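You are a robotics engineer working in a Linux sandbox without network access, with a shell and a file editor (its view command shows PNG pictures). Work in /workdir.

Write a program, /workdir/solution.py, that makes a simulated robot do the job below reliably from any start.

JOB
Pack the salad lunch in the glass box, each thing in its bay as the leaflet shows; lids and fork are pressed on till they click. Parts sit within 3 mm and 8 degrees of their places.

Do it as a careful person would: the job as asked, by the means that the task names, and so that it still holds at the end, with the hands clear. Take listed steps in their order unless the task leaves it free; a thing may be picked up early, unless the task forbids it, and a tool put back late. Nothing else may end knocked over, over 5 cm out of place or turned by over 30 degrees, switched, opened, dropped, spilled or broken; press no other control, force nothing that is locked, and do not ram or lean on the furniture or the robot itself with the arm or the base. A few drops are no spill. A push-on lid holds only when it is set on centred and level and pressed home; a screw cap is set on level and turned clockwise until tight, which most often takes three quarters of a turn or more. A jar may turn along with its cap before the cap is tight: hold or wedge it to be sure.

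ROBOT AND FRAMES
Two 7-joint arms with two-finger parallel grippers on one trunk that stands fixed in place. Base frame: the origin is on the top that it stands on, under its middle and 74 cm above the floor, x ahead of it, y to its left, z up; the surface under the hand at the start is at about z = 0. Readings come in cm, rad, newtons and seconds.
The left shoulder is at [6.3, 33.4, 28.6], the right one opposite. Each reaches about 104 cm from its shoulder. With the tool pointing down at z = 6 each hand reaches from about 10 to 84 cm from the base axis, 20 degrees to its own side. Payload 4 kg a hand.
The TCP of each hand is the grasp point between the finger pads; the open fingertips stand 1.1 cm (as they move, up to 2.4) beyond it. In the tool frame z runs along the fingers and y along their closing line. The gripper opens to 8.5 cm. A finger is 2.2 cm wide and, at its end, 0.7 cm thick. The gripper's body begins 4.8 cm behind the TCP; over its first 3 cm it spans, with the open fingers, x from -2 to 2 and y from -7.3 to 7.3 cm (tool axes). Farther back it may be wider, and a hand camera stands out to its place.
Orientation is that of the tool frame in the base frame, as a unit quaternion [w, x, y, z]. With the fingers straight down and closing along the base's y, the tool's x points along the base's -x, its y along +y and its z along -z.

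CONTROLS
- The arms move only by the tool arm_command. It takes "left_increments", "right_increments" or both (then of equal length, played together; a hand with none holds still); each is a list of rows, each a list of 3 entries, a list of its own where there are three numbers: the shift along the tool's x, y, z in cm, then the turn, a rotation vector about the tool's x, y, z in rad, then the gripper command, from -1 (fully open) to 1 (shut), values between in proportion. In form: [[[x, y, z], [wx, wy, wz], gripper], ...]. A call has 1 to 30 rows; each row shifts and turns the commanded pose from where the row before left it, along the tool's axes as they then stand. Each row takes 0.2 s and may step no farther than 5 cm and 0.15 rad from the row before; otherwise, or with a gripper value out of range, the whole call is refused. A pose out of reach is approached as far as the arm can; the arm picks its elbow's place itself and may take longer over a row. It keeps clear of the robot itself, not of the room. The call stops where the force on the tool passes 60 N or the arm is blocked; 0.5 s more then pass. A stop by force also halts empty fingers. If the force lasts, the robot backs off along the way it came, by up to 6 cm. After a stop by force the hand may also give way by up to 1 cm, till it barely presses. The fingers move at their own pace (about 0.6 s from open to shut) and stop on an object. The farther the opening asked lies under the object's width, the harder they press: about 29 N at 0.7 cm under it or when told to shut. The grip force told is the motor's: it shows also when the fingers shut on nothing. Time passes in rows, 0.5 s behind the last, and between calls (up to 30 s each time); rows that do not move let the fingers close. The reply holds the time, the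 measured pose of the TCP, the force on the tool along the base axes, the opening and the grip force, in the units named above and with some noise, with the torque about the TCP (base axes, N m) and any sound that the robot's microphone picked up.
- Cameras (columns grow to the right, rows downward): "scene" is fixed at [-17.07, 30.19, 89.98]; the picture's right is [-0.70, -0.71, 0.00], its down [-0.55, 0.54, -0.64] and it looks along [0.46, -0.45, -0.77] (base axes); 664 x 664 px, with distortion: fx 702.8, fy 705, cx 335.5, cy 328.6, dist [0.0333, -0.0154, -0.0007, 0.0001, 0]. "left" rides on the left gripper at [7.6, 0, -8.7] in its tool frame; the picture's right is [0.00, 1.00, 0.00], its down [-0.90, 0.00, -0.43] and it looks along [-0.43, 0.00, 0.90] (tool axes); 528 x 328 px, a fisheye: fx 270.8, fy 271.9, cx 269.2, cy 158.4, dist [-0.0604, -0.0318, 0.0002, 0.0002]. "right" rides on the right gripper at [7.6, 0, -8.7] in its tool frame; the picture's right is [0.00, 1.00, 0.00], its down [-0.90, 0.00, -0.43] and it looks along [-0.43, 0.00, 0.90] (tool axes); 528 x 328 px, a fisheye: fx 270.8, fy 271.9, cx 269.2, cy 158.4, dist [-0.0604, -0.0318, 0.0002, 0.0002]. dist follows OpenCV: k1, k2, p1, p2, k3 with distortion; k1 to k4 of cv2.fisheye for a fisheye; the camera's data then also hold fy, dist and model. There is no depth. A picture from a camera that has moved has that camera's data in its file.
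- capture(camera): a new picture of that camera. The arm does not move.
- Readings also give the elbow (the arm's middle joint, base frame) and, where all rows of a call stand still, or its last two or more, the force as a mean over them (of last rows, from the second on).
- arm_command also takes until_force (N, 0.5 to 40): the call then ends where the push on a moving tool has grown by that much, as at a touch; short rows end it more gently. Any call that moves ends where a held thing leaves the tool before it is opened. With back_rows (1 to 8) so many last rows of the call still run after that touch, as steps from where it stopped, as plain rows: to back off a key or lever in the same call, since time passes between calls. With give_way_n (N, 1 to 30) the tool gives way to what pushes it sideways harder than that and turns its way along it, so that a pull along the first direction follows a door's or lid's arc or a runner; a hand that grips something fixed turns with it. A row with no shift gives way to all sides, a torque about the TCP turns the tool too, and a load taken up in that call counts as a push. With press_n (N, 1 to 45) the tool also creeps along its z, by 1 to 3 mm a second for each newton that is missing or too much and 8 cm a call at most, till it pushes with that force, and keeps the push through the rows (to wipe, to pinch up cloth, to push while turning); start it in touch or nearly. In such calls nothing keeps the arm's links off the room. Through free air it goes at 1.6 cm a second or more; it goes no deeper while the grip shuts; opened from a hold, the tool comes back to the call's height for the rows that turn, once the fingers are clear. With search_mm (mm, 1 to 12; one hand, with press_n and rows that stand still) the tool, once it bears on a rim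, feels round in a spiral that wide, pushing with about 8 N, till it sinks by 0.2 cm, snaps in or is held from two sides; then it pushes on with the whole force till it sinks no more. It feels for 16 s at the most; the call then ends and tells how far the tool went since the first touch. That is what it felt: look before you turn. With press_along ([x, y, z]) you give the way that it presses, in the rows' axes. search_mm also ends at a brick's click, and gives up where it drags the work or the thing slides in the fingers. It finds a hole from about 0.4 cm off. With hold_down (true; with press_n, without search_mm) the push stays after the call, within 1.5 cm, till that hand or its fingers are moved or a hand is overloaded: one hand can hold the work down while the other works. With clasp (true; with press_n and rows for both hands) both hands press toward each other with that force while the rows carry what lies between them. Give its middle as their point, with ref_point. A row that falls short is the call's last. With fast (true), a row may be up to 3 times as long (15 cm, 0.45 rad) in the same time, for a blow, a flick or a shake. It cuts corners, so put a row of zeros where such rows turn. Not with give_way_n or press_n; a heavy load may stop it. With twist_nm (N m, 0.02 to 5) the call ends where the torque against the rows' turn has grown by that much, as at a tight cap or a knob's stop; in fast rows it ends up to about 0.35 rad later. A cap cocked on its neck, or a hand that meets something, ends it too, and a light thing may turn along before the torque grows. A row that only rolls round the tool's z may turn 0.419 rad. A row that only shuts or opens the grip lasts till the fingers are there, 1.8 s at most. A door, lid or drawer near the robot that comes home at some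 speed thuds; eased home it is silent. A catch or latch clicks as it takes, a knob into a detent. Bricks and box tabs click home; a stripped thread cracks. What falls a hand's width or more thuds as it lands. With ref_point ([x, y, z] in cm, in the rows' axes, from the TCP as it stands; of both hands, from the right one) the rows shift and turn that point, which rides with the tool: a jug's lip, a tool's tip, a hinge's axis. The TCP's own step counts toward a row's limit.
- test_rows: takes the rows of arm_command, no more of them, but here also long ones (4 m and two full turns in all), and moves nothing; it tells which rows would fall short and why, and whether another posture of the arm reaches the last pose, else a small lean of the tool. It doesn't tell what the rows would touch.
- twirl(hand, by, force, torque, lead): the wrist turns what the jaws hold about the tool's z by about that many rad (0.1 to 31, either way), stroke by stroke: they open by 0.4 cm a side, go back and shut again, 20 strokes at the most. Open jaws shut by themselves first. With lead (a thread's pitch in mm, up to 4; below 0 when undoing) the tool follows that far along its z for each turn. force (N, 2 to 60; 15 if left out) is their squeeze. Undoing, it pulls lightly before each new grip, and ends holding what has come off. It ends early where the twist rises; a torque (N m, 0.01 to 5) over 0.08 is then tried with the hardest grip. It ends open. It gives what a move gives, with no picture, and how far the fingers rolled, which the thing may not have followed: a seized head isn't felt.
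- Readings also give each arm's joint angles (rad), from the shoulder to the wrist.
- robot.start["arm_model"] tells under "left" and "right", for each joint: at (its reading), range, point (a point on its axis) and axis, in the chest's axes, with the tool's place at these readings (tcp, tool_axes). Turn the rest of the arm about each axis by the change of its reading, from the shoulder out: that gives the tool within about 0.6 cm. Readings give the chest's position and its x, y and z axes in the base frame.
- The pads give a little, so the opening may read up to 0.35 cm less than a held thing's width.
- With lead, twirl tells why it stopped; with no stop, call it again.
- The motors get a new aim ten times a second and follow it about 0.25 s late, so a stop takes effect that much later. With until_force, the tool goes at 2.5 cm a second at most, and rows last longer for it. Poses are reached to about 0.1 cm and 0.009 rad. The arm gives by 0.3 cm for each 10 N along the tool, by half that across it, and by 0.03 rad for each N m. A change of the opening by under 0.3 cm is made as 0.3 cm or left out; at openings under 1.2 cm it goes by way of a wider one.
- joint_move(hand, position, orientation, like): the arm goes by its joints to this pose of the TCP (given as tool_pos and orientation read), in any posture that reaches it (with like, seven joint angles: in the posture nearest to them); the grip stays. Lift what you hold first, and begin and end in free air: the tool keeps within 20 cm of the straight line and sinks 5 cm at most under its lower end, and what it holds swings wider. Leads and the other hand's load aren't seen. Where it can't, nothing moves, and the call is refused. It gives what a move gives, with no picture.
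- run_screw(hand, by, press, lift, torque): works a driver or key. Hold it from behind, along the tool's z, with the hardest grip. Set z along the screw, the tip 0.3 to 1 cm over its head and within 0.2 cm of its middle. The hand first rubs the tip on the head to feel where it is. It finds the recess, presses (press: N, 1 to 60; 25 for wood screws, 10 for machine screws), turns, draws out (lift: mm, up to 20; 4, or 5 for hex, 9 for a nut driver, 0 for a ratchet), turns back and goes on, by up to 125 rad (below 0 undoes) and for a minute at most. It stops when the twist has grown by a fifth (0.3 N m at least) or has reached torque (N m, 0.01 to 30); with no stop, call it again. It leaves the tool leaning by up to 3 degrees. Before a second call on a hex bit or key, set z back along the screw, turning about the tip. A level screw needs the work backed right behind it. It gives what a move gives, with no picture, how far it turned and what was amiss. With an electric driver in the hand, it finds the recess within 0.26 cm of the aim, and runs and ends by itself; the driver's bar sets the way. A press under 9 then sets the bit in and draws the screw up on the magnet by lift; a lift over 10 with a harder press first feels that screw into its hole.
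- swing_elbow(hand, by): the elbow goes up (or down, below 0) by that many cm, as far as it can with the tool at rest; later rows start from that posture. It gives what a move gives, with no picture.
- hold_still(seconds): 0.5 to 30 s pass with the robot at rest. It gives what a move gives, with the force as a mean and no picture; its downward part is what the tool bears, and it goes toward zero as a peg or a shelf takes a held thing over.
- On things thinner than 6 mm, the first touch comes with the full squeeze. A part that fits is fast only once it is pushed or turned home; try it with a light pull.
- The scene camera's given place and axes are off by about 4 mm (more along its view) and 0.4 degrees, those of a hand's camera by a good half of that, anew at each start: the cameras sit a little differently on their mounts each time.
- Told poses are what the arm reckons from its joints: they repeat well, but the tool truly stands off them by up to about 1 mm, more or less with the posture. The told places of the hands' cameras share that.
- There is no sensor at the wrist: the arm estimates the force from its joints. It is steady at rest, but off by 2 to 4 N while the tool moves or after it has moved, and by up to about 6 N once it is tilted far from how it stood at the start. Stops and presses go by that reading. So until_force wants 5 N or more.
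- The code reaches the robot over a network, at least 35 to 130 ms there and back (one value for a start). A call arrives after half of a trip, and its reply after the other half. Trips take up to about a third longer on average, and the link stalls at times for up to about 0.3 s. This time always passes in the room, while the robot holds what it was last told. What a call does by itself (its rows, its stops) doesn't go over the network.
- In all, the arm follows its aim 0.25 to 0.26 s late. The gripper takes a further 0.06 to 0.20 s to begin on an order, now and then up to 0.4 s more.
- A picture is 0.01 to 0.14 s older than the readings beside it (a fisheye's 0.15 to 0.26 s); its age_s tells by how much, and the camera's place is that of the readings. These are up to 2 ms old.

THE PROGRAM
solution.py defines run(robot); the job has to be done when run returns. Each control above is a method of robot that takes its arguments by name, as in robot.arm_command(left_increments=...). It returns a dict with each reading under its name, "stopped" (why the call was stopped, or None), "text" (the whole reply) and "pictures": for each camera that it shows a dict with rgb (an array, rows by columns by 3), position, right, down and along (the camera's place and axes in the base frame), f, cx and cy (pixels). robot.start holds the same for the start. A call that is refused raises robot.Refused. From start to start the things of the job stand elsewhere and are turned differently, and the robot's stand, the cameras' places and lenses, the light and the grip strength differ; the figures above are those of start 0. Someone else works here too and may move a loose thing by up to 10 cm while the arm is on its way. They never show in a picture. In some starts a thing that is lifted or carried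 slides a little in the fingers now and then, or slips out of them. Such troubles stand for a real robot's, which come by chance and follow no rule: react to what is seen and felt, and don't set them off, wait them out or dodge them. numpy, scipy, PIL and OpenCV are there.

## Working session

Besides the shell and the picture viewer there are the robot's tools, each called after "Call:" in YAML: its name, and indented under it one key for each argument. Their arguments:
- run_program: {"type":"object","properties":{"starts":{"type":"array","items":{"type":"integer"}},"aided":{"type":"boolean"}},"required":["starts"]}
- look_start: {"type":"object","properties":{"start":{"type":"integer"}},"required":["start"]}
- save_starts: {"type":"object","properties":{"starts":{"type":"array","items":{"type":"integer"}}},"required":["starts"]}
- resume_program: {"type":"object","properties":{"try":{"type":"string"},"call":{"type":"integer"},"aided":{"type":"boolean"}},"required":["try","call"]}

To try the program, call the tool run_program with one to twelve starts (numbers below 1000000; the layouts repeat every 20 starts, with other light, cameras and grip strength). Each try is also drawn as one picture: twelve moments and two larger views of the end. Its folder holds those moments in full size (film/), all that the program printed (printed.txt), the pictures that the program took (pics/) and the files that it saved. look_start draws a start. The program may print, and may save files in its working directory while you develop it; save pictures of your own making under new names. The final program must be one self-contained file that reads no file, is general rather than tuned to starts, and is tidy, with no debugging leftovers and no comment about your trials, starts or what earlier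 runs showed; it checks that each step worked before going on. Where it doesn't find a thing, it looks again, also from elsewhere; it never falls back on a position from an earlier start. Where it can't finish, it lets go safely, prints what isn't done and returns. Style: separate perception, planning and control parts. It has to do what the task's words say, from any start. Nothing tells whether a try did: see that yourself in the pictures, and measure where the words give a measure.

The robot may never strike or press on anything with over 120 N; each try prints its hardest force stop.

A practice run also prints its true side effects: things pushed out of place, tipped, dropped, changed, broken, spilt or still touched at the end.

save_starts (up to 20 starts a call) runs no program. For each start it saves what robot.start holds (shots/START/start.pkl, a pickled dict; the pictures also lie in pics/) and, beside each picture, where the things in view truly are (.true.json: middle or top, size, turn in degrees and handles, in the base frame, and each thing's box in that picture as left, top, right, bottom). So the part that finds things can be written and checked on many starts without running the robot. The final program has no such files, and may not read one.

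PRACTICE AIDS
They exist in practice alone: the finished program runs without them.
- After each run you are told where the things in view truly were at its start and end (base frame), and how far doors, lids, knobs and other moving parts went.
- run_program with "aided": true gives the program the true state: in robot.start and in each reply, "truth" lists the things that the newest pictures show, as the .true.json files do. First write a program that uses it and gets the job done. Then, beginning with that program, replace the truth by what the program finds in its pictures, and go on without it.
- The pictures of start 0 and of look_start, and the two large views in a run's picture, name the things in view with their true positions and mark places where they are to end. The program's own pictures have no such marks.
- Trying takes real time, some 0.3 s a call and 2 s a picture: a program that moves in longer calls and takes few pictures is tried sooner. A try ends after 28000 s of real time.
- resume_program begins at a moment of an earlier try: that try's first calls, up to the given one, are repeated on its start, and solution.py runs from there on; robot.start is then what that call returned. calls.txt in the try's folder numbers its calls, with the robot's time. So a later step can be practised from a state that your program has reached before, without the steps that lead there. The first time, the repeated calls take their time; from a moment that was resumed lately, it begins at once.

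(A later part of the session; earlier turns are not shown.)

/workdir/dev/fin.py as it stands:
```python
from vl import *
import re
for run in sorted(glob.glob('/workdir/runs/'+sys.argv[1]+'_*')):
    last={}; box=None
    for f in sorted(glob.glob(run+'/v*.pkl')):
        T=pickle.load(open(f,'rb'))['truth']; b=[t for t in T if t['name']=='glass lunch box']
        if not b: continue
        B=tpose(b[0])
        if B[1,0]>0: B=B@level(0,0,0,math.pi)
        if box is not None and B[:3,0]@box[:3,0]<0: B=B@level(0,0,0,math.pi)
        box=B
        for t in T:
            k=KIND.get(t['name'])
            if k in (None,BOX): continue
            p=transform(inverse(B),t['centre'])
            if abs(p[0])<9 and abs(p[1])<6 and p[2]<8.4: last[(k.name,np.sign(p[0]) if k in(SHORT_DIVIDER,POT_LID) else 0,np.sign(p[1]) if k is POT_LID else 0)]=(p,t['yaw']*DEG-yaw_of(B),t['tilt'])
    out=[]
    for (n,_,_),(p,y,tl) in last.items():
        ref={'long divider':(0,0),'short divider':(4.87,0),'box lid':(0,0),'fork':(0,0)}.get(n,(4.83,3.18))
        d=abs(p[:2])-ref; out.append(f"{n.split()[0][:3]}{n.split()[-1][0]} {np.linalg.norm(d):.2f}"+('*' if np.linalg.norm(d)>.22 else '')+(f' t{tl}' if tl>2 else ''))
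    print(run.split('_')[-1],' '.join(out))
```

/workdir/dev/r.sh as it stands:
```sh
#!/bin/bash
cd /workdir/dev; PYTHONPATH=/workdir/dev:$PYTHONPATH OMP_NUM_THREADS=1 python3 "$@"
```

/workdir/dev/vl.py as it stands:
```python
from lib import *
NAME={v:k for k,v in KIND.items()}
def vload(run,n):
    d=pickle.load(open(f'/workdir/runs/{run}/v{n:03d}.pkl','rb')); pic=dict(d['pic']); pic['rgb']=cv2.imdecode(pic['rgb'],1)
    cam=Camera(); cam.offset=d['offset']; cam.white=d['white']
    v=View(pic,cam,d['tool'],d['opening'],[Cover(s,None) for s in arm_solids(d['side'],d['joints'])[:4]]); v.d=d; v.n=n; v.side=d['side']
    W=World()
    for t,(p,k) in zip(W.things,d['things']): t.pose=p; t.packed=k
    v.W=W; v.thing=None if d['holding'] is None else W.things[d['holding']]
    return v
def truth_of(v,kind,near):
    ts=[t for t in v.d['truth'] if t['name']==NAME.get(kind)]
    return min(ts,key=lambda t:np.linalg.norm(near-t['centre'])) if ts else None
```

Call:
run_program:
  starts: [64,65,66,67,68,69,70,71,72,73,74,75]
  aided: true

```text
start 64: the program ran to its end; ended at 1242 s after 583 calls; force stops 0; side effects: none; picture: runs/036_start64/film.png
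truly, at the start (base frame, cm): glass lunch box middle [23.2, 6.8, 3.2], turned -166.0 degrees; long divider middle [33.5, 44.1, 3.6], turned 9.0 degrees; short divider middle [34.3, 38.9, 3.6], turned 9.0 degrees; short divider middle [35.2, 33.7, 3.6], turned 9.0 degrees; lettuce chunk middle [43.7, 19.0, 2.6], turned -140.0 degrees; boiled egg half middle [38.8, 27.4, 2.3], turned 24.0 degrees; dressing pot middle [37.8, -4.0, 2.1], turned 25.0 degrees; bacon pot middle [25.2, -6.0, 2.3], turned -163.0 degrees; pot lid middle [8.6, -21.4, 0.6], turned -29.0 degrees; pot lid middle [23.1, -34.6, 1.8], turned -90.0 degrees; lunch box lid middle [38.7, -29.6, 2.6], turned 77.0 degrees; travel fork middle [24.1, 36.8, 1.7], turned -78.0 degrees; lunch leaflet middle [59.6, 7.0, 13.3], turned -87.0 degrees; prep board middle [33.2, 33.5, 1.1], turned -81.0 degrees; prep board middle [31.9, -23.0, 0.6], turned -90.0 degrees
truly, at the end (base frame, cm): glass lunch box middle [23.2, 6.8, 3.2], turned -166.0 degrees; long divider middle [23.2, 6.8, 3.1], turned -76.0 degrees; short divider middle [18.5, 5.6, 3.1], turned 15.0 degrees; boiled egg half middle [27.1, 11.1, 1.8], turned -166.0 degrees; dressing pot middle [19.4, 2.5, 2.4], turned 90.0 degrees; bacon pot middle [17.7, 8.6, 2.4], turned 4.0 degrees; pot lid middle [19.4, 2.5, 3.9], turned -113.0 degrees; pot lid middle [17.7, 8.6, 3.9], turned -35.0 degrees; lunch box lid middle [23.2, 6.8, 7.1], turned -165.0 degrees; travel fork middle [23.2, 6.8, 8.2], turned -166.0 degrees; prep board middle [33.2, 33.5, 1.1], turned -81.0 degrees
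The lunch is packed.

start 65: the program ran to its end; ended at 1036 s after 502 calls; force stops 0; side effects: none; picture: runs/036_start65/film.png
truly, at the start (base frame, cm): glass lunch box middle [29.5, 5.1, 3.2], turned -180.0 degrees; long divider middle [31.7, 40.6, 3.6], turned -8.0 degrees; short divider middle [30.9, 35.4, 3.6], turned -8.0 degrees; short divider middle [30.2, 30.1, 3.6], turned -8.0 degrees; lettuce chunk middle [26.7, 24.7, 3.1], turned 179.0 degrees; boiled egg half middle [18.7, 21.4, 2.3], turned 98.0 degrees; dressing pot middle [18.1, -11.0, 2.9], turned -90.0 degrees; bacon pot middle [18.1, -18.5, 2.9], turned -90.0 degrees; pot lid middle [18.1, -26.4, 1.8], turned -90.0 degrees; pot lid middle [18.1, -34.6, 1.8], turned -90.0 degrees; lunch box lid middle [34.5, -31.0, 2.6], turned 12.0 degrees; travel fork middle [20.6, 36.5, 1.7], turned -96.0 degrees; lunch leaflet middle [54.0, 2.8, 13.3], turned -89.0 degrees; prep board middle [28.2, 30.5, 1.1], turned -98.0 degrees; prep board middle [26.9, -23.0, 0.6], turned -90.0 degrees
truly, at the end (base frame, cm): glass lunch box middle [29.5, 5.1, 3.2], turned -180.0 degrees; short divider middle [24.6, 5.1, 3.1], turned 0.0 degrees; boiled egg half middle [24.6, 2.0, 1.8], turned 0.0 degrees; lunch box lid middle [29.5, 5.1, 7.1], turned 0.0 degrees; travel fork middle [29.5, 5.1, 8.2], turned 0.0 degrees
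The lunch is packed.

start 66: the program ran to its end; ended at 1115 s after 528 calls; force stops 0; side effects: none; picture: runs/036_start66/film.png
truly, at the start (base frame, cm): glass lunch box middle [27.1, -0.2, 3.2], turned -93.0 degrees; long divider middle [36.8, 39.5, 3.6], turned -5.0 degrees; short divider middle [36.3, 34.2, 3.6], turned -5.0 degrees; short divider middle [35.8, 29.0, 3.6], turned -5.0 degrees; lettuce chunk middle [42.8, 12.8, 2.7], turned -173.0 degrees; boiled egg half middle [38.8, 22.0, 2.3], turned -103.0 degrees; dressing pot middle [23.1, -16.0, 2.9], turned -90.0 degrees; bacon pot middle [23.1, -23.5, 2.9], turned -90.0 degrees; pot lid middle [18.8, -30.7, 1.5], turned -59.0 degrees; pot lid middle [23.1, -39.6, 1.8], turned -90.0 degrees; lunch box lid middle [36.7, -28.0, 2.6], turned -90.0 degrees; travel fork middle [25.9, 34.8, 1.7], turned -93.0 degrees; lunch leaflet middle [58.8, -3.1, 13.3], turned -90.0 degrees; prep board middle [31.9, -28.0, 0.6], turned -90.0 degrees; prep board middle [33.9, 29.2, 1.1], turned -95.0 degrees
truly, at the end (base frame, cm): glass lunch box middle [27.1, -0.2, 3.2], turned -93.0 degrees; short divider middle [27.3, 4.7, 3.1], turned -93.0 degrees; lettuce chunk middle [30.5, 4.5, 2.6], turned -94.0 degrees; boiled egg half middle [24.2, 4.9, 1.8], turned -93.0 degrees; bacon pot middle [23.5, -4.8, 2.4], turned -112.0 degrees; pot lid middle [23.5, -4.8, 3.9], turned -176.0 degrees; lunch box lid middle [27.1, -0.2, 7.1], turned 87.0 degrees; travel fork middle [27.1, -0.2, 8.2], turned -93.0 degrees
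The lunch is packed.

start 67: the program ran to its end; ended at 1509 s after 718 calls; force stops 0; side effects: none; picture: runs/036_start67/film.png
truly, at the start (base frame, cm): glass lunch box middle [29.1, -9.4, 3.2], turned 9.0 degrees; long divider middle [33.9, 28.5, 3.6], turned 0.0 degrees; short divider middle [33.9, 23.2, 3.6], turned 0.0 degrees; short divider middle [33.9, 17.9, 3.6], turned 0.0 degrees; lettuce chunk middle [37.5, 6.2, 3.1], turned -108.0 degrees; boiled egg half middle [26.0, 2.7, 1.8], turned 125.0 degrees; dressing pot middle [41.8, -26.3, 2.9], turned -178.0 degrees; bacon pot middle [25.8, -32.8, 2.9], turned 69.0 degrees; pot lid middle [16.5, -40.1, 0.6], turned -47.0 degrees; pot lid middle [23.1, -49.6, 1.8], turned -90.0 degrees; lunch box lid middle [39.2, -48.1, 2.6], turned 151.0 degrees; travel fork middle [23.1, 32.6, 1.7], turned 74.0 degrees; lunch leaflet middle [58.5, -5.5, 13.3], turned -86.0 degrees; prep board middle [31.9, -38.0, 0.6], turned -90.0 degrees; prep board middle [31.9, 18.0, 1.1], turned -90.0 degrees
truly, at the end (base frame, cm): glass lunch box middle [29.1, -9.4, 3.2], turned 9.0 degrees; dressing pot middle [24.8, -13.4, 2.4], turned -32.0 degrees; pot lid middle [24.8, -13.4, 3.9], turned 31.0 degrees; lunch box lid middle [29.1, -9.4, 7.1], turned -171.0 degrees; travel fork middle [29.1, -9.4, 8.2], turned -171.0 degrees; prep board middle [31.9, -38.0, 0.6], turned -90.0 degrees
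The lunch is packed.

start 68: the program ran to its end; ended at 1168 s after 553 calls; force stops 0; side effects: none; picture: runs/036_start68/film.png
truly, at the start (base frame, cm): glass lunch box middle [23.5, 13.3, 3.2], turned -10.0 degrees; long divider middle [33.9, 48.5, 3.6], turned 0.0 degrees; short divider middle [33.9, 43.2, 3.6], turned 0.0 degrees; short divider middle [33.9, 37.9, 3.6], turned 0.0 degrees; lettuce chunk middle [44.5, 34.1, 2.8], turned -20.0 degrees; boiled egg half middle [29.7, 30.2, 2.3], turned 86.0 degrees; dressing pot middle [42.7, -1.3, 2.3], turned -23.0 degrees; bacon pot middle [31.9, -8.2, 2.9], turned 160.0 degrees; pot lid middle [23.3, -18.3, 1.8], turned -97.0 degrees; pot lid middle [22.7, -28.9, 1.8], turned -93.0 degrees; lunch box lid middle [42.4, -21.6, 2.6], turned -180.0 degrees; travel fork middle [23.5, 42.8, 1.7], turned -88.0 degrees; prep board middle [31.9, 38.0, 1.1], turned -90.0 degrees; lunch leaflet middle [58.5, 8.3, 13.3], turned -90.0 degrees; prep board middle [32.1, -17.8, 0.6], turned -93.0 degrees
truly, at the end (base frame, cm): glass lunch box middle [23.5, 13.3, 3.2], turned -10.0 degrees; long divider middle [23.5, 13.3, 3.1], turned -100.0 degrees; lettuce chunk middle [19.2, 17.2, 2.6], turned -11.0 degrees; boiled egg half middle [18.1, 10.8, 1.8], turned -10.0 degrees; dressing pot middle [28.9, 15.5, 2.4], turned 135.0 degrees; pot lid middle [28.9, 15.5, 3.9], turned -127.0 degrees; lunch box lid middle [23.5, 13.3, 7.1], turned 170.0 degrees; travel fork middle [23.5, 13.3, 8.2], turned -10.0 degrees; prep board middle [31.9, 38.0, 1.1], turned -90.0 degrees
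The lunch is packed.

start 69: the program ran to its end; ended at 1182 s after 550 calls; force stops 0; side effects: none; picture: runs/036_start69/film.png
truly, at the start (base frame, cm): glass lunch box middle [29.4, -8.2, 3.2], turned -171.0 degrees; long divider middle [34.4, 28.8, 3.6], turned -2.0 degrees; short divider middle [34.2, 23.5, 3.6], turned -2.0 degrees; short divider middle [34.1, 18.2, 3.6], turned -2.0 degrees; lettuce chunk middle [44.8, 13.3, 2.7], turned -84.0 degrees; boiled egg half middle [23.1, 7.2, 2.3], turned 73.0 degrees; dressing pot middle [23.6, -21.6, 2.4], turned 123.0 degrees; bacon pot middle [23.1, -33.5, 2.9], turned -90.0 degrees; pot lid middle [19.0, -42.2, 1.6], turned 82.0 degrees; pot lid middle [23.1, -49.6, 1.8], turned -90.0 degrees; lunch box lid middle [39.9, -46.4, 2.6], turned -125.0 degrees; travel fork middle [23.8, 23.5, 1.7], turned -90.0 degrees; lunch leaflet middle [59.4, -2.1, 13.3], turned -91.0 degrees; prep board middle [31.9, -38.0, 0.6], turned -90.0 degrees; prep board middle [32.1, 18.4, 1.1], turned -92.0 degrees
truly, at the end (base frame, cm): glass lunch box middle [29.4, -8.2, 3.2], turned -171.0 degrees; long divider middle [29.4, -8.2, 3.1], turned -81.0 degrees; short divider middle [24.6, -9.0, 3.1], turned -171.0 degrees; boiled egg half middle [33.7, -4.2, 1.8], turned -171.0 degrees; bacon pot middle [24.2, -5.8, 2.4], turned -133.0 degrees; pot lid middle [24.2, -5.8, 3.9], turned 47.0 degrees; lunch box lid middle [29.4, -8.2, 7.1], turned 9.0 degrees; travel fork middle [29.4, -8.2, 8.2], turned -171.0 degrees; prep board middle [31.9, -38.0, 0.6], turned -90.0 degrees
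The lunch is packed.

start 70: the program ran to its end; ended at 2845 s after 1393 calls; force stops 0; side effects: none; picture: runs/036_start70/film.png
truly, at the start (base frame, cm): glass lunch box middle [32.4, 0.4, 3.2], turned 7.0 degrees; long divider middle [33.8, 38.5, 3.6], turned 0.0 degrees; short divider middle [33.9, 33.2, 3.6], turned 0.0 degrees; short divider middle [33.9, 27.9, 3.6], turned 0.0 degrees; lettuce chunk middle [40.2, 22.7, 3.1], turned -113.0 degrees; boiled egg half middle [26.4, 17.4, 2.3], turned 73.0 degrees; dressing pot middle [23.1, -16.0, 2.9], turned -90.0 degrees; bacon pot middle [43.0, -14.0, 2.9], turned 134.0 degrees; pot lid middle [15.3, -25.3, 0.6], turned -171.0 degrees; pot lid middle [23.1, -39.6, 1.8], turned -90.0 degrees; lunch box lid middle [38.2, -37.7, 2.6], turned -84.0 degrees; travel fork middle [23.0, 24.7, 1.7], turned 177.0 degrees; lunch leaflet middle [59.2, 4.0, 13.3], turned -93.0 degrees; prep board middle [31.9, -28.0, 0.6], turned -90.0 degrees; prep board middle [31.9, 28.0, 1.1], turned -90.0 degrees
truly, at the end (base frame, cm): glass lunch box middle [32.4, 0.4, 3.2], turned 7.0 degrees; long divider middle [32.4, 0.4, 3.1], turned -83.0 degrees; short divider middle [27.6, -0.2, 3.1], turned -173.0 degrees; short divider middle [37.2, 1.0, 3.1], turned -173.0 degrees; lettuce chunk middle [37.7, -2.1, 2.6], turned -174.0 degrees; boiled egg half middle [36.7, 4.2, 1.8], turned -173.0 degrees; bacon pot middle [27.2, 2.9, 2.4], turned -16.0 degrees; pot lid middle [27.9, -3.3, 3.9], turned 128.0 degrees; pot lid middle [31.9, -2.6, 3.2], turned -82.0 degrees; lunch box lid middle [38.2, -37.7, 2.6], turned -84.0 degrees; travel fork middle [23.0, 24.7, 1.7], turned 177.0 degrees
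Giving up, since the pot lid is not where it was. Not packed: pot lid, box lid, fork.

start 71: the program ran to its end; ended at 1257 s after 612 calls; force stops 0; side effects: none; picture: runs/036_start71/film.png
truly, at the start (base frame, cm): glass lunch box middle [32.8, 11.0, 3.2], turned 13.0 degrees; long divider middle [33.9, 48.5, 3.6], turned 0.0 degrees; short divider middle [33.9, 43.2, 3.6], turned 0.0 degrees; short divider middle [33.9, 37.9, 3.6], turned 0.0 degrees; lettuce chunk middle [45.1, 31.7, 2.7], turned 164.0 degrees; boiled egg half middle [29.9, 32.2, 2.3], turned 163.0 degrees; dressing pot middle [23.1, -6.0, 2.9], turned -90.0 degrees; bacon pot middle [33.1, 0.5, 2.1], turned -27.0 degrees; pot lid middle [15.4, -20.5, 0.6], turned 102.0 degrees; pot lid middle [23.1, -29.6, 1.8], turned -90.0 degrees; lunch box lid middle [43.5, -23.1, 2.6], turned -158.0 degrees; travel fork middle [22.8, 47.5, 1.7], turned -78.0 degrees; prep board middle [31.9, -18.0, 0.6], turned -90.0 degrees; lunch leaflet middle [60.0, 11.6, 13.3], turned -89.0 degrees; prep board middle [31.9, 38.0, 1.1], turned -90.0 degrees
truly, at the end (base frame, cm): glass lunch box middle [32.8, 11.0, 3.2], turned 13.0 degrees; long divider middle [32.8, 10.9, 3.1], turned -77.0 degrees; lettuce chunk middle [38.2, 8.9, 2.6], turned -167.0 degrees; boiled egg half middle [36.7, 15.1, 1.8], turned -167.0 degrees; lunch box lid middle [32.8, 11.0, 7.1], turned 13.0 degrees; travel fork middle [32.8, 11.0, 8.2], turned -167.0 degrees; prep board middle [31.9, 38.0, 1.1], turned -90.0 degrees
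The lunch is packed.

start 72: the program ran to its end; ended at 1152 s after 551 calls; force stops 0; side effects: none; picture: runs/036_start72/film.png
truly, at the start (base frame, cm): glass lunch box middle [22.8, 12.9, 3.2], turned -178.0 degrees; long divider middle [34.8, 47.7, 3.6], turned -2.0 degrees; short divider middle [34.6, 42.4, 3.6], turned -2.0 degrees; short divider middle [34.4, 37.1, 3.6], turned -2.0 degrees; lettuce chunk middle [43.0, 25.7, 3.1], turned 42.0 degrees; boiled egg half middle [24.8, 27.1, 2.3], turned -99.0 degrees; dressing pot middle [40.8, -1.3, 2.3], turned -20.0 degrees; bacon pot middle [22.7, -13.6, 2.9], turned -90.0 degrees; pot lid middle [7.6, -21.6, 0.6], turned 157.0 degrees; pot lid middle [22.7, -29.7, 1.8], turned -90.0 degrees; lunch box lid middle [38.1, -19.3, 2.6], turned 88.0 degrees; travel fork middle [24.2, 42.4, 1.7], turned -90.0 degrees; prep board middle [31.5, -18.1, 0.6], turned -90.0 degrees; lunch leaflet middle [60.0, 12.7, 13.3], turned -90.0 degrees; prep board middle [32.4, 37.3, 1.1], turned -92.0 degrees
truly, at the end (base frame, cm): glass lunch box middle [22.8, 12.9, 3.2], turned -178.0 degrees; long divider middle [22.8, 12.9, 3.1], turned -88.0 degrees; short divider middle [18.0, 12.7, 3.1], turned 2.0 degrees; lettuce chunk middle [27.7, 9.9, 2.6], turned -178.0 degrees; dressing pot middle [18.1, 9.5, 2.4], turned -31.0 degrees; pot lid middle [18.1, 9.5, 3.9], turned 68.0 degrees; lunch box lid middle [22.8, 12.9, 7.1], turned -178.0 degrees; travel fork middle [22.8, 12.9, 8.2], turned -177.0 degrees; prep board middle [32.4, 37.3, 1.1], turned -92.0 degrees
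The lunch is packed.

start 73: the program ran to its end; ended at 1318 s after 629 calls; force stops 0; side effects: none; picture: runs/036_start73/film.png
truly, at the start (base frame, cm): glass lunch box middle [26.0, -4.3, 3.2], turned 0.0 degrees; long divider middle [28.2, 40.7, 3.6], turned 11.0 degrees; short divider middle [29.2, 35.5, 3.6], turned 11.0 degrees; short divider middle [30.2, 30.3, 3.6], turned 11.0 degrees; lettuce chunk middle [38.6, 20.7, 3.1], turned -51.0 degrees; boiled egg half middle [27.2, 25.4, 2.3], turned 15.0 degrees; dressing pot middle [19.7, -17.8, 2.9], turned -76.0 degrees; bacon pot middle [17.9, -24.5, 2.9], turned -89.0 degrees; pot lid middle [18.0, -32.4, 1.8], turned -89.0 degrees; pot lid middle [18.1, -40.6, 1.8], turned -89.0 degrees; lunch box lid middle [31.5, -28.8, 2.6], turned -89.0 degrees; travel fork middle [19.0, 33.1, 1.7], turned -77.0 degrees; lunch leaflet middle [54.2, 2.4, 13.3], turned -89.0 degrees; prep board middle [26.7, -28.9, 0.6], turned -89.0 degrees
truly, at the end (base frame, cm): glass lunch box middle [26.0, -4.3, 3.2], turned 0.0 degrees; short divider middle [21.1, -4.3, 3.1], turned 0.0 degrees; boiled egg half middle [21.2, -7.6, 1.8], turned -4.0 degrees; lunch box lid middle [26.0, -4.3, 7.1], turned 180.0 degrees; travel fork middle [26.0, -4.3, 8.2], turned 0.0 degrees
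The lunch is packed.

start 74: the program ran to its end; ended at 1194 s after 560 calls; force stops 0; side effects: none; picture: runs/036_start74/film.png
truly, at the start (base frame, cm): glass lunch box middle [30.4, 4.5, 3.2], turned 1.0 degrees; long divider middle [28.9, 43.5, 3.6], turned 0.0 degrees; short divider middle [28.9, 38.2, 3.6], turned 0.0 degrees; short divider middle [28.9, 32.9, 3.6], turned 0.0 degrees; lettuce chunk middle [31.7, 19.9, 3.1], turned 124.0 degrees; boiled egg half middle [21.7, 24.6, 2.3], turned -15.0 degrees; dressing pot middle [25.2, -4.9, 2.1], turned 9.0 degrees; bacon pot middle [18.1, -18.5, 2.9], turned -90.0 degrees; pot lid middle [-0.4, -22.3, 0.6], turned 91.0 degrees; pot lid middle [19.0, -29.0, 1.8], turned 157.0 degrees; lunch box lid middle [31.7, -23.0, 2.6], turned -90.0 degrees; travel fork middle [18.5, 37.8, 1.7], turned -88.0 degrees; lunch leaflet middle [53.4, 7.6, 13.3], turned -88.0 degrees; prep board middle [26.9, -23.0, 0.6], turned -90.0 degrees; prep board middle [26.9, 33.0, 1.1], turned -90.0 degrees
truly, at the end (base frame, cm): glass lunch box middle [30.4, 4.5, 3.2], turned 1.0 degrees; long divider middle [30.4, 4.5, 3.1], turned -89.0 degrees; short divider middle [25.5, 4.4, 3.1], turned 0.0 degrees; lettuce chunk middle [35.3, 1.3, 2.6], turned 180.0 degrees; dressing pot middle [25.6, 1.2, 2.4], turned -144.0 degrees; pot lid middle [25.6, 1.2, 3.9], turned -51.0 degrees; lunch box lid middle [30.4, 4.5, 7.1], turned 1.0 degrees; travel fork middle [30.4, 4.5, 8.2], turned -180.0 degrees; prep board middle [26.9, 33.0, 1.1], turned -90.0 degrees
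The lunch is packed.

start 75: the program ran to its end; ended at 1035 s after 509 calls; force stops 0; side effects: none; picture: runs/036_start75/film.png
truly, at the start (base frame, cm): glass lunch box middle [29.0, 11.1, 3.2], turned -98.0 degrees; long divider middle [34.4, 49.4, 3.6], turned -3.0 degrees; short divider middle [34.1, 44.1, 3.6], turned -3.0 degrees; short divider middle [33.8, 38.8, 3.6], turned -3.0 degrees; lettuce chunk middle [30.3, 28.6, 3.1], turned -114.0 degrees; boiled egg half middle [22.8, 31.7, 2.3], turned -105.0 degrees; dressing pot middle [23.1, -6.0, 2.9], turned -90.0 degrees; bacon pot middle [23.1, -13.5, 2.9], turned -90.0 degrees; pot lid middle [15.3, -21.8, 0.6], turned -124.0 degrees; pot lid middle [25.0, -29.7, 1.8], turned -135.0 degrees; lunch box lid middle [36.7, -18.0, 2.6], turned -90.0 degrees; travel fork middle [23.7, 44.3, 1.7], turned -91.0 degrees; lunch leaflet middle [57.7, 17.6, 13.3], turned -85.0 degrees; prep board middle [31.9, -18.0, 0.6], turned -90.0 degrees; prep board middle [31.8, 39.0, 1.1], turned -93.0 degrees
truly, at the end (base frame, cm): glass lunch box middle [29.0, 11.1, 3.2], turned -98.0 degrees; short divider middle [29.6, 15.9, 3.1], turned -98.0 degrees; bacon pot middle [25.2, 6.8, 2.4], turned 48.0 degrees; pot lid middle [25.2, 6.8, 3.9], turned 15.0 degrees; lunch box lid middle [29.0, 11.1, 7.1], turned -98.0 degrees; travel fork middle [29.0, 11.1, 8.2], turned -98.0 degrees; prep board middle [31.8, 39.0, 1.1], turned -93.0 degrees
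The lunch is packed.
```

```bash
cd /workdir/dev; ./r.sh fin.py 036; cd ../runs; for d in 036_*; do echo $d $(grep -c ">> Trying" $d/log.txt) $(grep -c snap $d/log.txt); done; grep -n "" 036_start70/log.txt | sed -n '/pot lid/,$p' | cut -c1-190 | head -90
```

```text
start64 lond 0.00 shod 0.03 shod 0.03 letl 0.19 egge 0.05 drep 0.13 bacp 0.13 potl 0.13 potl 0.13 boxl 0.00 forf 0.00
start65 lond 0.00 shod 0.03 shod 0.07 letl 0.14 egge 0.11 drep 0.11 bacp 0.12 potl 0.11 potl 0.12 boxl 0.00 forf 0.00
start66 lond 0.10 shod 0.07 shod 0.08 letl 0.05 egge 0.11 drep 0.09 bacp 0.18 potl 0.09 potl 0.18 boxl 0.00 forf 0.00
start67 lond 0.00 shod 0.12 shod 0.04 letl 0.07 egge 0.07 drep 0.11 bacp 0.19 potl 0.11 potl 0.19 boxl 0.00 forf 0.00
start68 lond 0.00 shod 0.05 shod 0.11 letl 0.12 egge 0.23* drep 0.13 bacp 0.17 potl 0.13 potl 0.17 boxl 0.00 forf 0.00
start69 lond 0.00 shod 0.04 shod 0.04 letl 0.07 egge 0.11 drep 0.13 bacp 0.07 potl 0.13 potl 0.07 boxl 0.00 forf 0.00
start70 lond 0.00 shod 0.03 shod 0.03 letl 0.14 egge 0.12 drep 0.10 bacp 0.07 potl 3.98* t90
start71 lond 0.10 shod 0.06 shod 0.18 letl 0.09 egge 0.12 drep 0.23* bacp 0.02 potl 0.23* potl 0.02 boxl 0.00 forf 0.00
start72 lond 0.00 shod 0.04 shod 0.07 letl 0.04 egge 0.17 drep 0.06 bacp 0.06 potl 0.06 potl 0.06 boxl 0.00 forf 0.00
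start73 lond 0.10 shod 0.03 shod 0.10 letl 0.15 egge 0.12 drep 0.09 bacp 0.17 potl 0.09 potl 0.17 boxl 0.00 forf 0.00
start74 lond 0.00 shod 0.03 shod 0.03 letl 0.11 egge 0.14 drep 0.04 bacp 0.21 potl 0.04 potl 0.21 boxl 0.00 forf 0.00
start75 lond 0.00 shod 0.08 shod 0.03 letl 0.05 egge 0.08 drep 0.03 bacp 0.05 potl 0.03 potl 0.05 boxl 0.00 forf 0.00
036_start64 2 4
036_start65 0 4
036_start66 0 4
036_start67 1 4
036_start68 2 4
036_start69 2 4
036_start70 17 1
036_start71 2 4
036_start72 1 4
036_start73 1 4
036_start74 0 4
036_start75 2 4
55:#344 measure pot lid True [65, 66] (0.78, 110) [ 15.21 -25.29   0.55] err [-0.09  0.01 -0.05] y0 t0/0
56:#344 plan pot lid left  w4.9 final cost 0.0+0.1+0.8 lean 0/0 open 6.9/5.6 3.3s
57:#356   grip True 4.92 32.2 last look 67 (0.49, 79) err [ 0.01  0.03 -0.05] y0 t0/0
58:#362   follow glass box True [68] (0.49, 79) err [-0.08  0.04 -0.05] y0 t0/0
59:#365     touch [ 0.02 -0.02  0.73] z 5.77
60:#365   let go off [ 0.02 -0.02  0.13] 4.92 32.4
61:#375 measure pot lid True [69, 70] (0.72, 50) [27.88 -3.19  3.85] err [-0.02  0.01 -0.15] y0 t0/0
62:#379     touch [-0.   -0.02  0.53] z 6.90
63:#381   ! arm_command heard: snap
64:#381   press None [27.89 -3.28  6.73]
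65:#390 measure pot lid True [71, 72] (0.66, 49) [27.92 -3.2   3.85] err [ 0.02  0.1  -0.05] y0 t0/0
66:#399 measure pot lid True [73, 74] (0.84, 112) [ 23.04 -39.55   1.75] err [-0.06  0.05 -0.05] y0 t0/0
67:#399 plan pot lid left  w4.9 final cost 0.4+0.8+0.9 lean 8/8 open 6.9/5.6 3.4s
68:#410   grip True 4.92 31.8 last look 75 (0.76, 78) err [-0.04  0.03 -0.05] y0 t0/0
69:#413   ! joint_move stopped (left hand): the held thing left the tool; the commanded pose is now the measured one
70:#413 >> Trying again, since the arm stopped: stopped (left hand): the held thing left the tool; the commanded pose is now the measured one.
71:#424 search pot lid True [76, 77, 78] [31.93 -2.54  3.5 ] err [0.03 0.06 0.3 ] y0 t89/90
72:#424 plan pot lid None 4.0s
73:#431 measure pot lid True [79, 80] (0.68, 29) [31.84 -2.6   3.15] err [-0.06  0.   -0.05] y0 t90/90
74:#437 measure pot lid True [79, 80, 81, 82] (0.73, 38) [31.88 -2.59  3.2 ] err [-0.02  0.01 -0.  ] y0 t89/90
75:#437 plan pot lid None 4.2s
76:#437 PUSH None 6.8s
77:#437 >> Trying again, since the pot lid cannot be gripped where it is.
78:#437 plan pot lid None 4.4s
79:#444 measure pot lid True [83, 84] (0.48, 31) [31.83 -2.58  3.22] err [-0.07  0.02  0.02] y-0 t69/90
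80:#450 measure pot lid False [83, 84, 85, 86] (0.42, 48) [31.83 -2.58  3.22] err [-0.07  0.02  0.02] y-0 t69/90
81:#450 search pot lid False [86]  err [-0.07  0.02  0.02] y-0 t69/90
82:#480 search pot lid True [92, 93, 94] [31.86 -2.67  3.01] err [-0.04 -0.07 -0.19] y0 t88/90
83:#480 >> Trying again, since the pot lid is not where it was.
84:#480 plan pot lid None 4.1s
85:#487 measure pot lid True [95, 96] (0.7, 30) [31.8  -2.62  3.29] err [-0.1  -0.02  0.09] y0 t90/90
86:#493 measure pot lid False [95, 96, 97, 98] (0.36, 44) [31.8  -2.62  3.29] err [-0.1  -0.02  0.09] y0 t90/90
87:#493 search pot lid False [98]  err [-0.1  -0.02  0.09] y0 t90/90
88:#523 search pot lid False [104, 105, 106]  err [-0.1  -0.02  0.09] y0 t90/90
89:#545 search pot lid False [110, 111, 112]  err [-0.1  -0.02  0.09] y0 t90/90
90:#545 >> Trying again, since the pot lid is not where it was.
91:#575 search pot lid False [118, 119, 120]  
92:#597 search pot lid False [124, 125, 126]  
93:#597 >> Trying again, since the pot lid is not to be found.
94:#627 search pot lid False [132, 133, 134]  
95:#649 search pot lid False [138, 139, 140]  
96:#649 >> Trying again, since the pot lid is not to be found.
97:#679 search pot lid True [146, 147, 148] [38.8  -1.91  3.73] err [6.9  0.69 0.53] y-0 t54/90
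98:#679 plan pot lid None 3.4s
99:#686 measure pot lid False [149, 150] (0.32, 58) [38.8  -1.91  3.73] err [6.9  0.69 0.53] y-0 t54/90
100:#686 measure pot lid False [150] (0.03, 13) [38.8  -1.91  3.73] err [6.9  0.69 0.53] y-0 t54/90
101:#686 search pot lid False [150]  err [6.9  0.69 0.53] y-0 t54/90
102:#716 search pot lid False [156, 157, 158]  err [6.9  0.69 0.53] y-0 t54/90
103:#738 search pot lid False [162, 163, 164]  err [6.9  0.69 0.53] y-0 t54/90
104:#738 >> Trying again, since the pot lid is not where it was.
105:#768 search pot lid False [170, 171, 172]  
106:#790 search pot lid False [176, 177, 178]  
107:#790 >> Trying again, since the pot lid is not to be found.
108:#820 search pot lid True [184, 185, 186] [38.86 -2.    3.5 ] err [6.96 0.6  0.3 ] y0 t56/90
109:#820 plan pot lid None 2.2s
110:#827 measure pot lid False [187, 188] (0.38, 79) [38.86 -2.    3.5 ] err [6.96 0.6  0.3 ] y0 t56/90
111:#827 measure pot lid False [188] (0.34, 51) [38.86 -2.    3.5 ] err [6.96 0.6  0.3 ] y0 t56/90
112:#827 search pot lid False [188]  err [6.96 0.6  0.3 ] y0 t56/90
113:#857 search pot lid False [194, 195, 196]  err [6.96 0.6  0.3 ] y0 t56/90
114:#879 search pot lid False [200, 201, 202]  err [6.96 0.6  0.3 ] y0 t56/90
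115:#879 >> Trying again, since the pot lid is not where it was.
116:#909 search pot lid True [208, 209, 210] [39.05 -1.89  3.49] err [7.15 0.71 0.29] y-0 t63/90
117:#909 plan pot lid None 12.4s
118:#916 measure pot lid False [211, 212] (0.21, 50) [39.05 -1.89  3.49] err [7.15 0.71 0.29] y-0 t63/90
119:#916 measure pot lid False [212] (0.01, 20) [39.05 -1.89  3.49] err [7.15 0.71 0.29] y-0 t63/90
120:#916 search pot lid False [212]  err [7.15 0.71 0.29] y-0 t63/90
121:#946 search pot lid False [218, 219, 220]  err [7.15 0.71 0.29] y-0 t63/90
122:#968 search pot lid False [224, 225, 226]  err [7.15 0.71 0.29] y-0 t63/90
123:#968 >> Trying again, since the pot lid is not where it was.
124:#998 search pot lid False [232, 233, 234]  
125:#1020 search pot lid False [238, 239, 240]  
126:#1020 >> Trying again, since the pot lid is not to be found.
127:#1050 search pot lid False [246, 247, 248]  
128:#1072 search pot lid False [252, 253, 254]  
129:#1072 >> Trying again, since the pot lid is not to be found.
130:#1102 search pot lid True [260, 261, 262] [38.62 -2.    3.89] err [6.72 0.6  0.69] y-0 t46/90
131:#1102 plan pot lid None 5.6s
132:#1109 measure pot lid False [263, 264] (0.32, 44) [38.62 -2.    3.89] err [6.72 0.6  0.69] y-0 t46/90
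133:#1109 measure pot lid False [264] (0.35, 50) [38.62 -2.    3.89] err [6.72 0.6  0.69] y-0 t46/90
134:#1109 search pot lid False [264]  err [6.72 0.6  0.69] y-0 t46/90
135:#1139 search pot lid False [270, 271, 272]  err [6.72 0.6  0.69] y-0 t46/90
136:#1161 search pot lid False [276, 277, 278]  err [6.72 0.6  0.69] y-0 t46/90
137:#1161 >> Trying again, since the pot lid is not where it was.
138:#1191 search pot lid True [284, 285, 286] [38.55 -1.99  3.96] err [6.65 0.61 0.76] y-0 t44/90
139:#1191 plan pot lid None 5.5s
140:#1198 measure pot lid False [287, 288] (0.3, 22) [38.55 -1.99  3.96] err [6.65 0.61 0.76] y-0 t44/90
141:#1198 measure pot lid False [288] (0.07, 47) [38.55 -1.99  3.96] err [6.65 0.61 0.76] y-0 t44/90
142:#1198 search pot lid False [288]  err [6.65 0.61 0.76] y-0 t44/90
143:#1228 search pot lid False [294, 295, 296]  err [6.65 0.61 0.76] y-0 t44/90
144:#1250 search pot lid False [300, 301, 302]  err [6.65 0.61 0.76] y-0 t44/90
```

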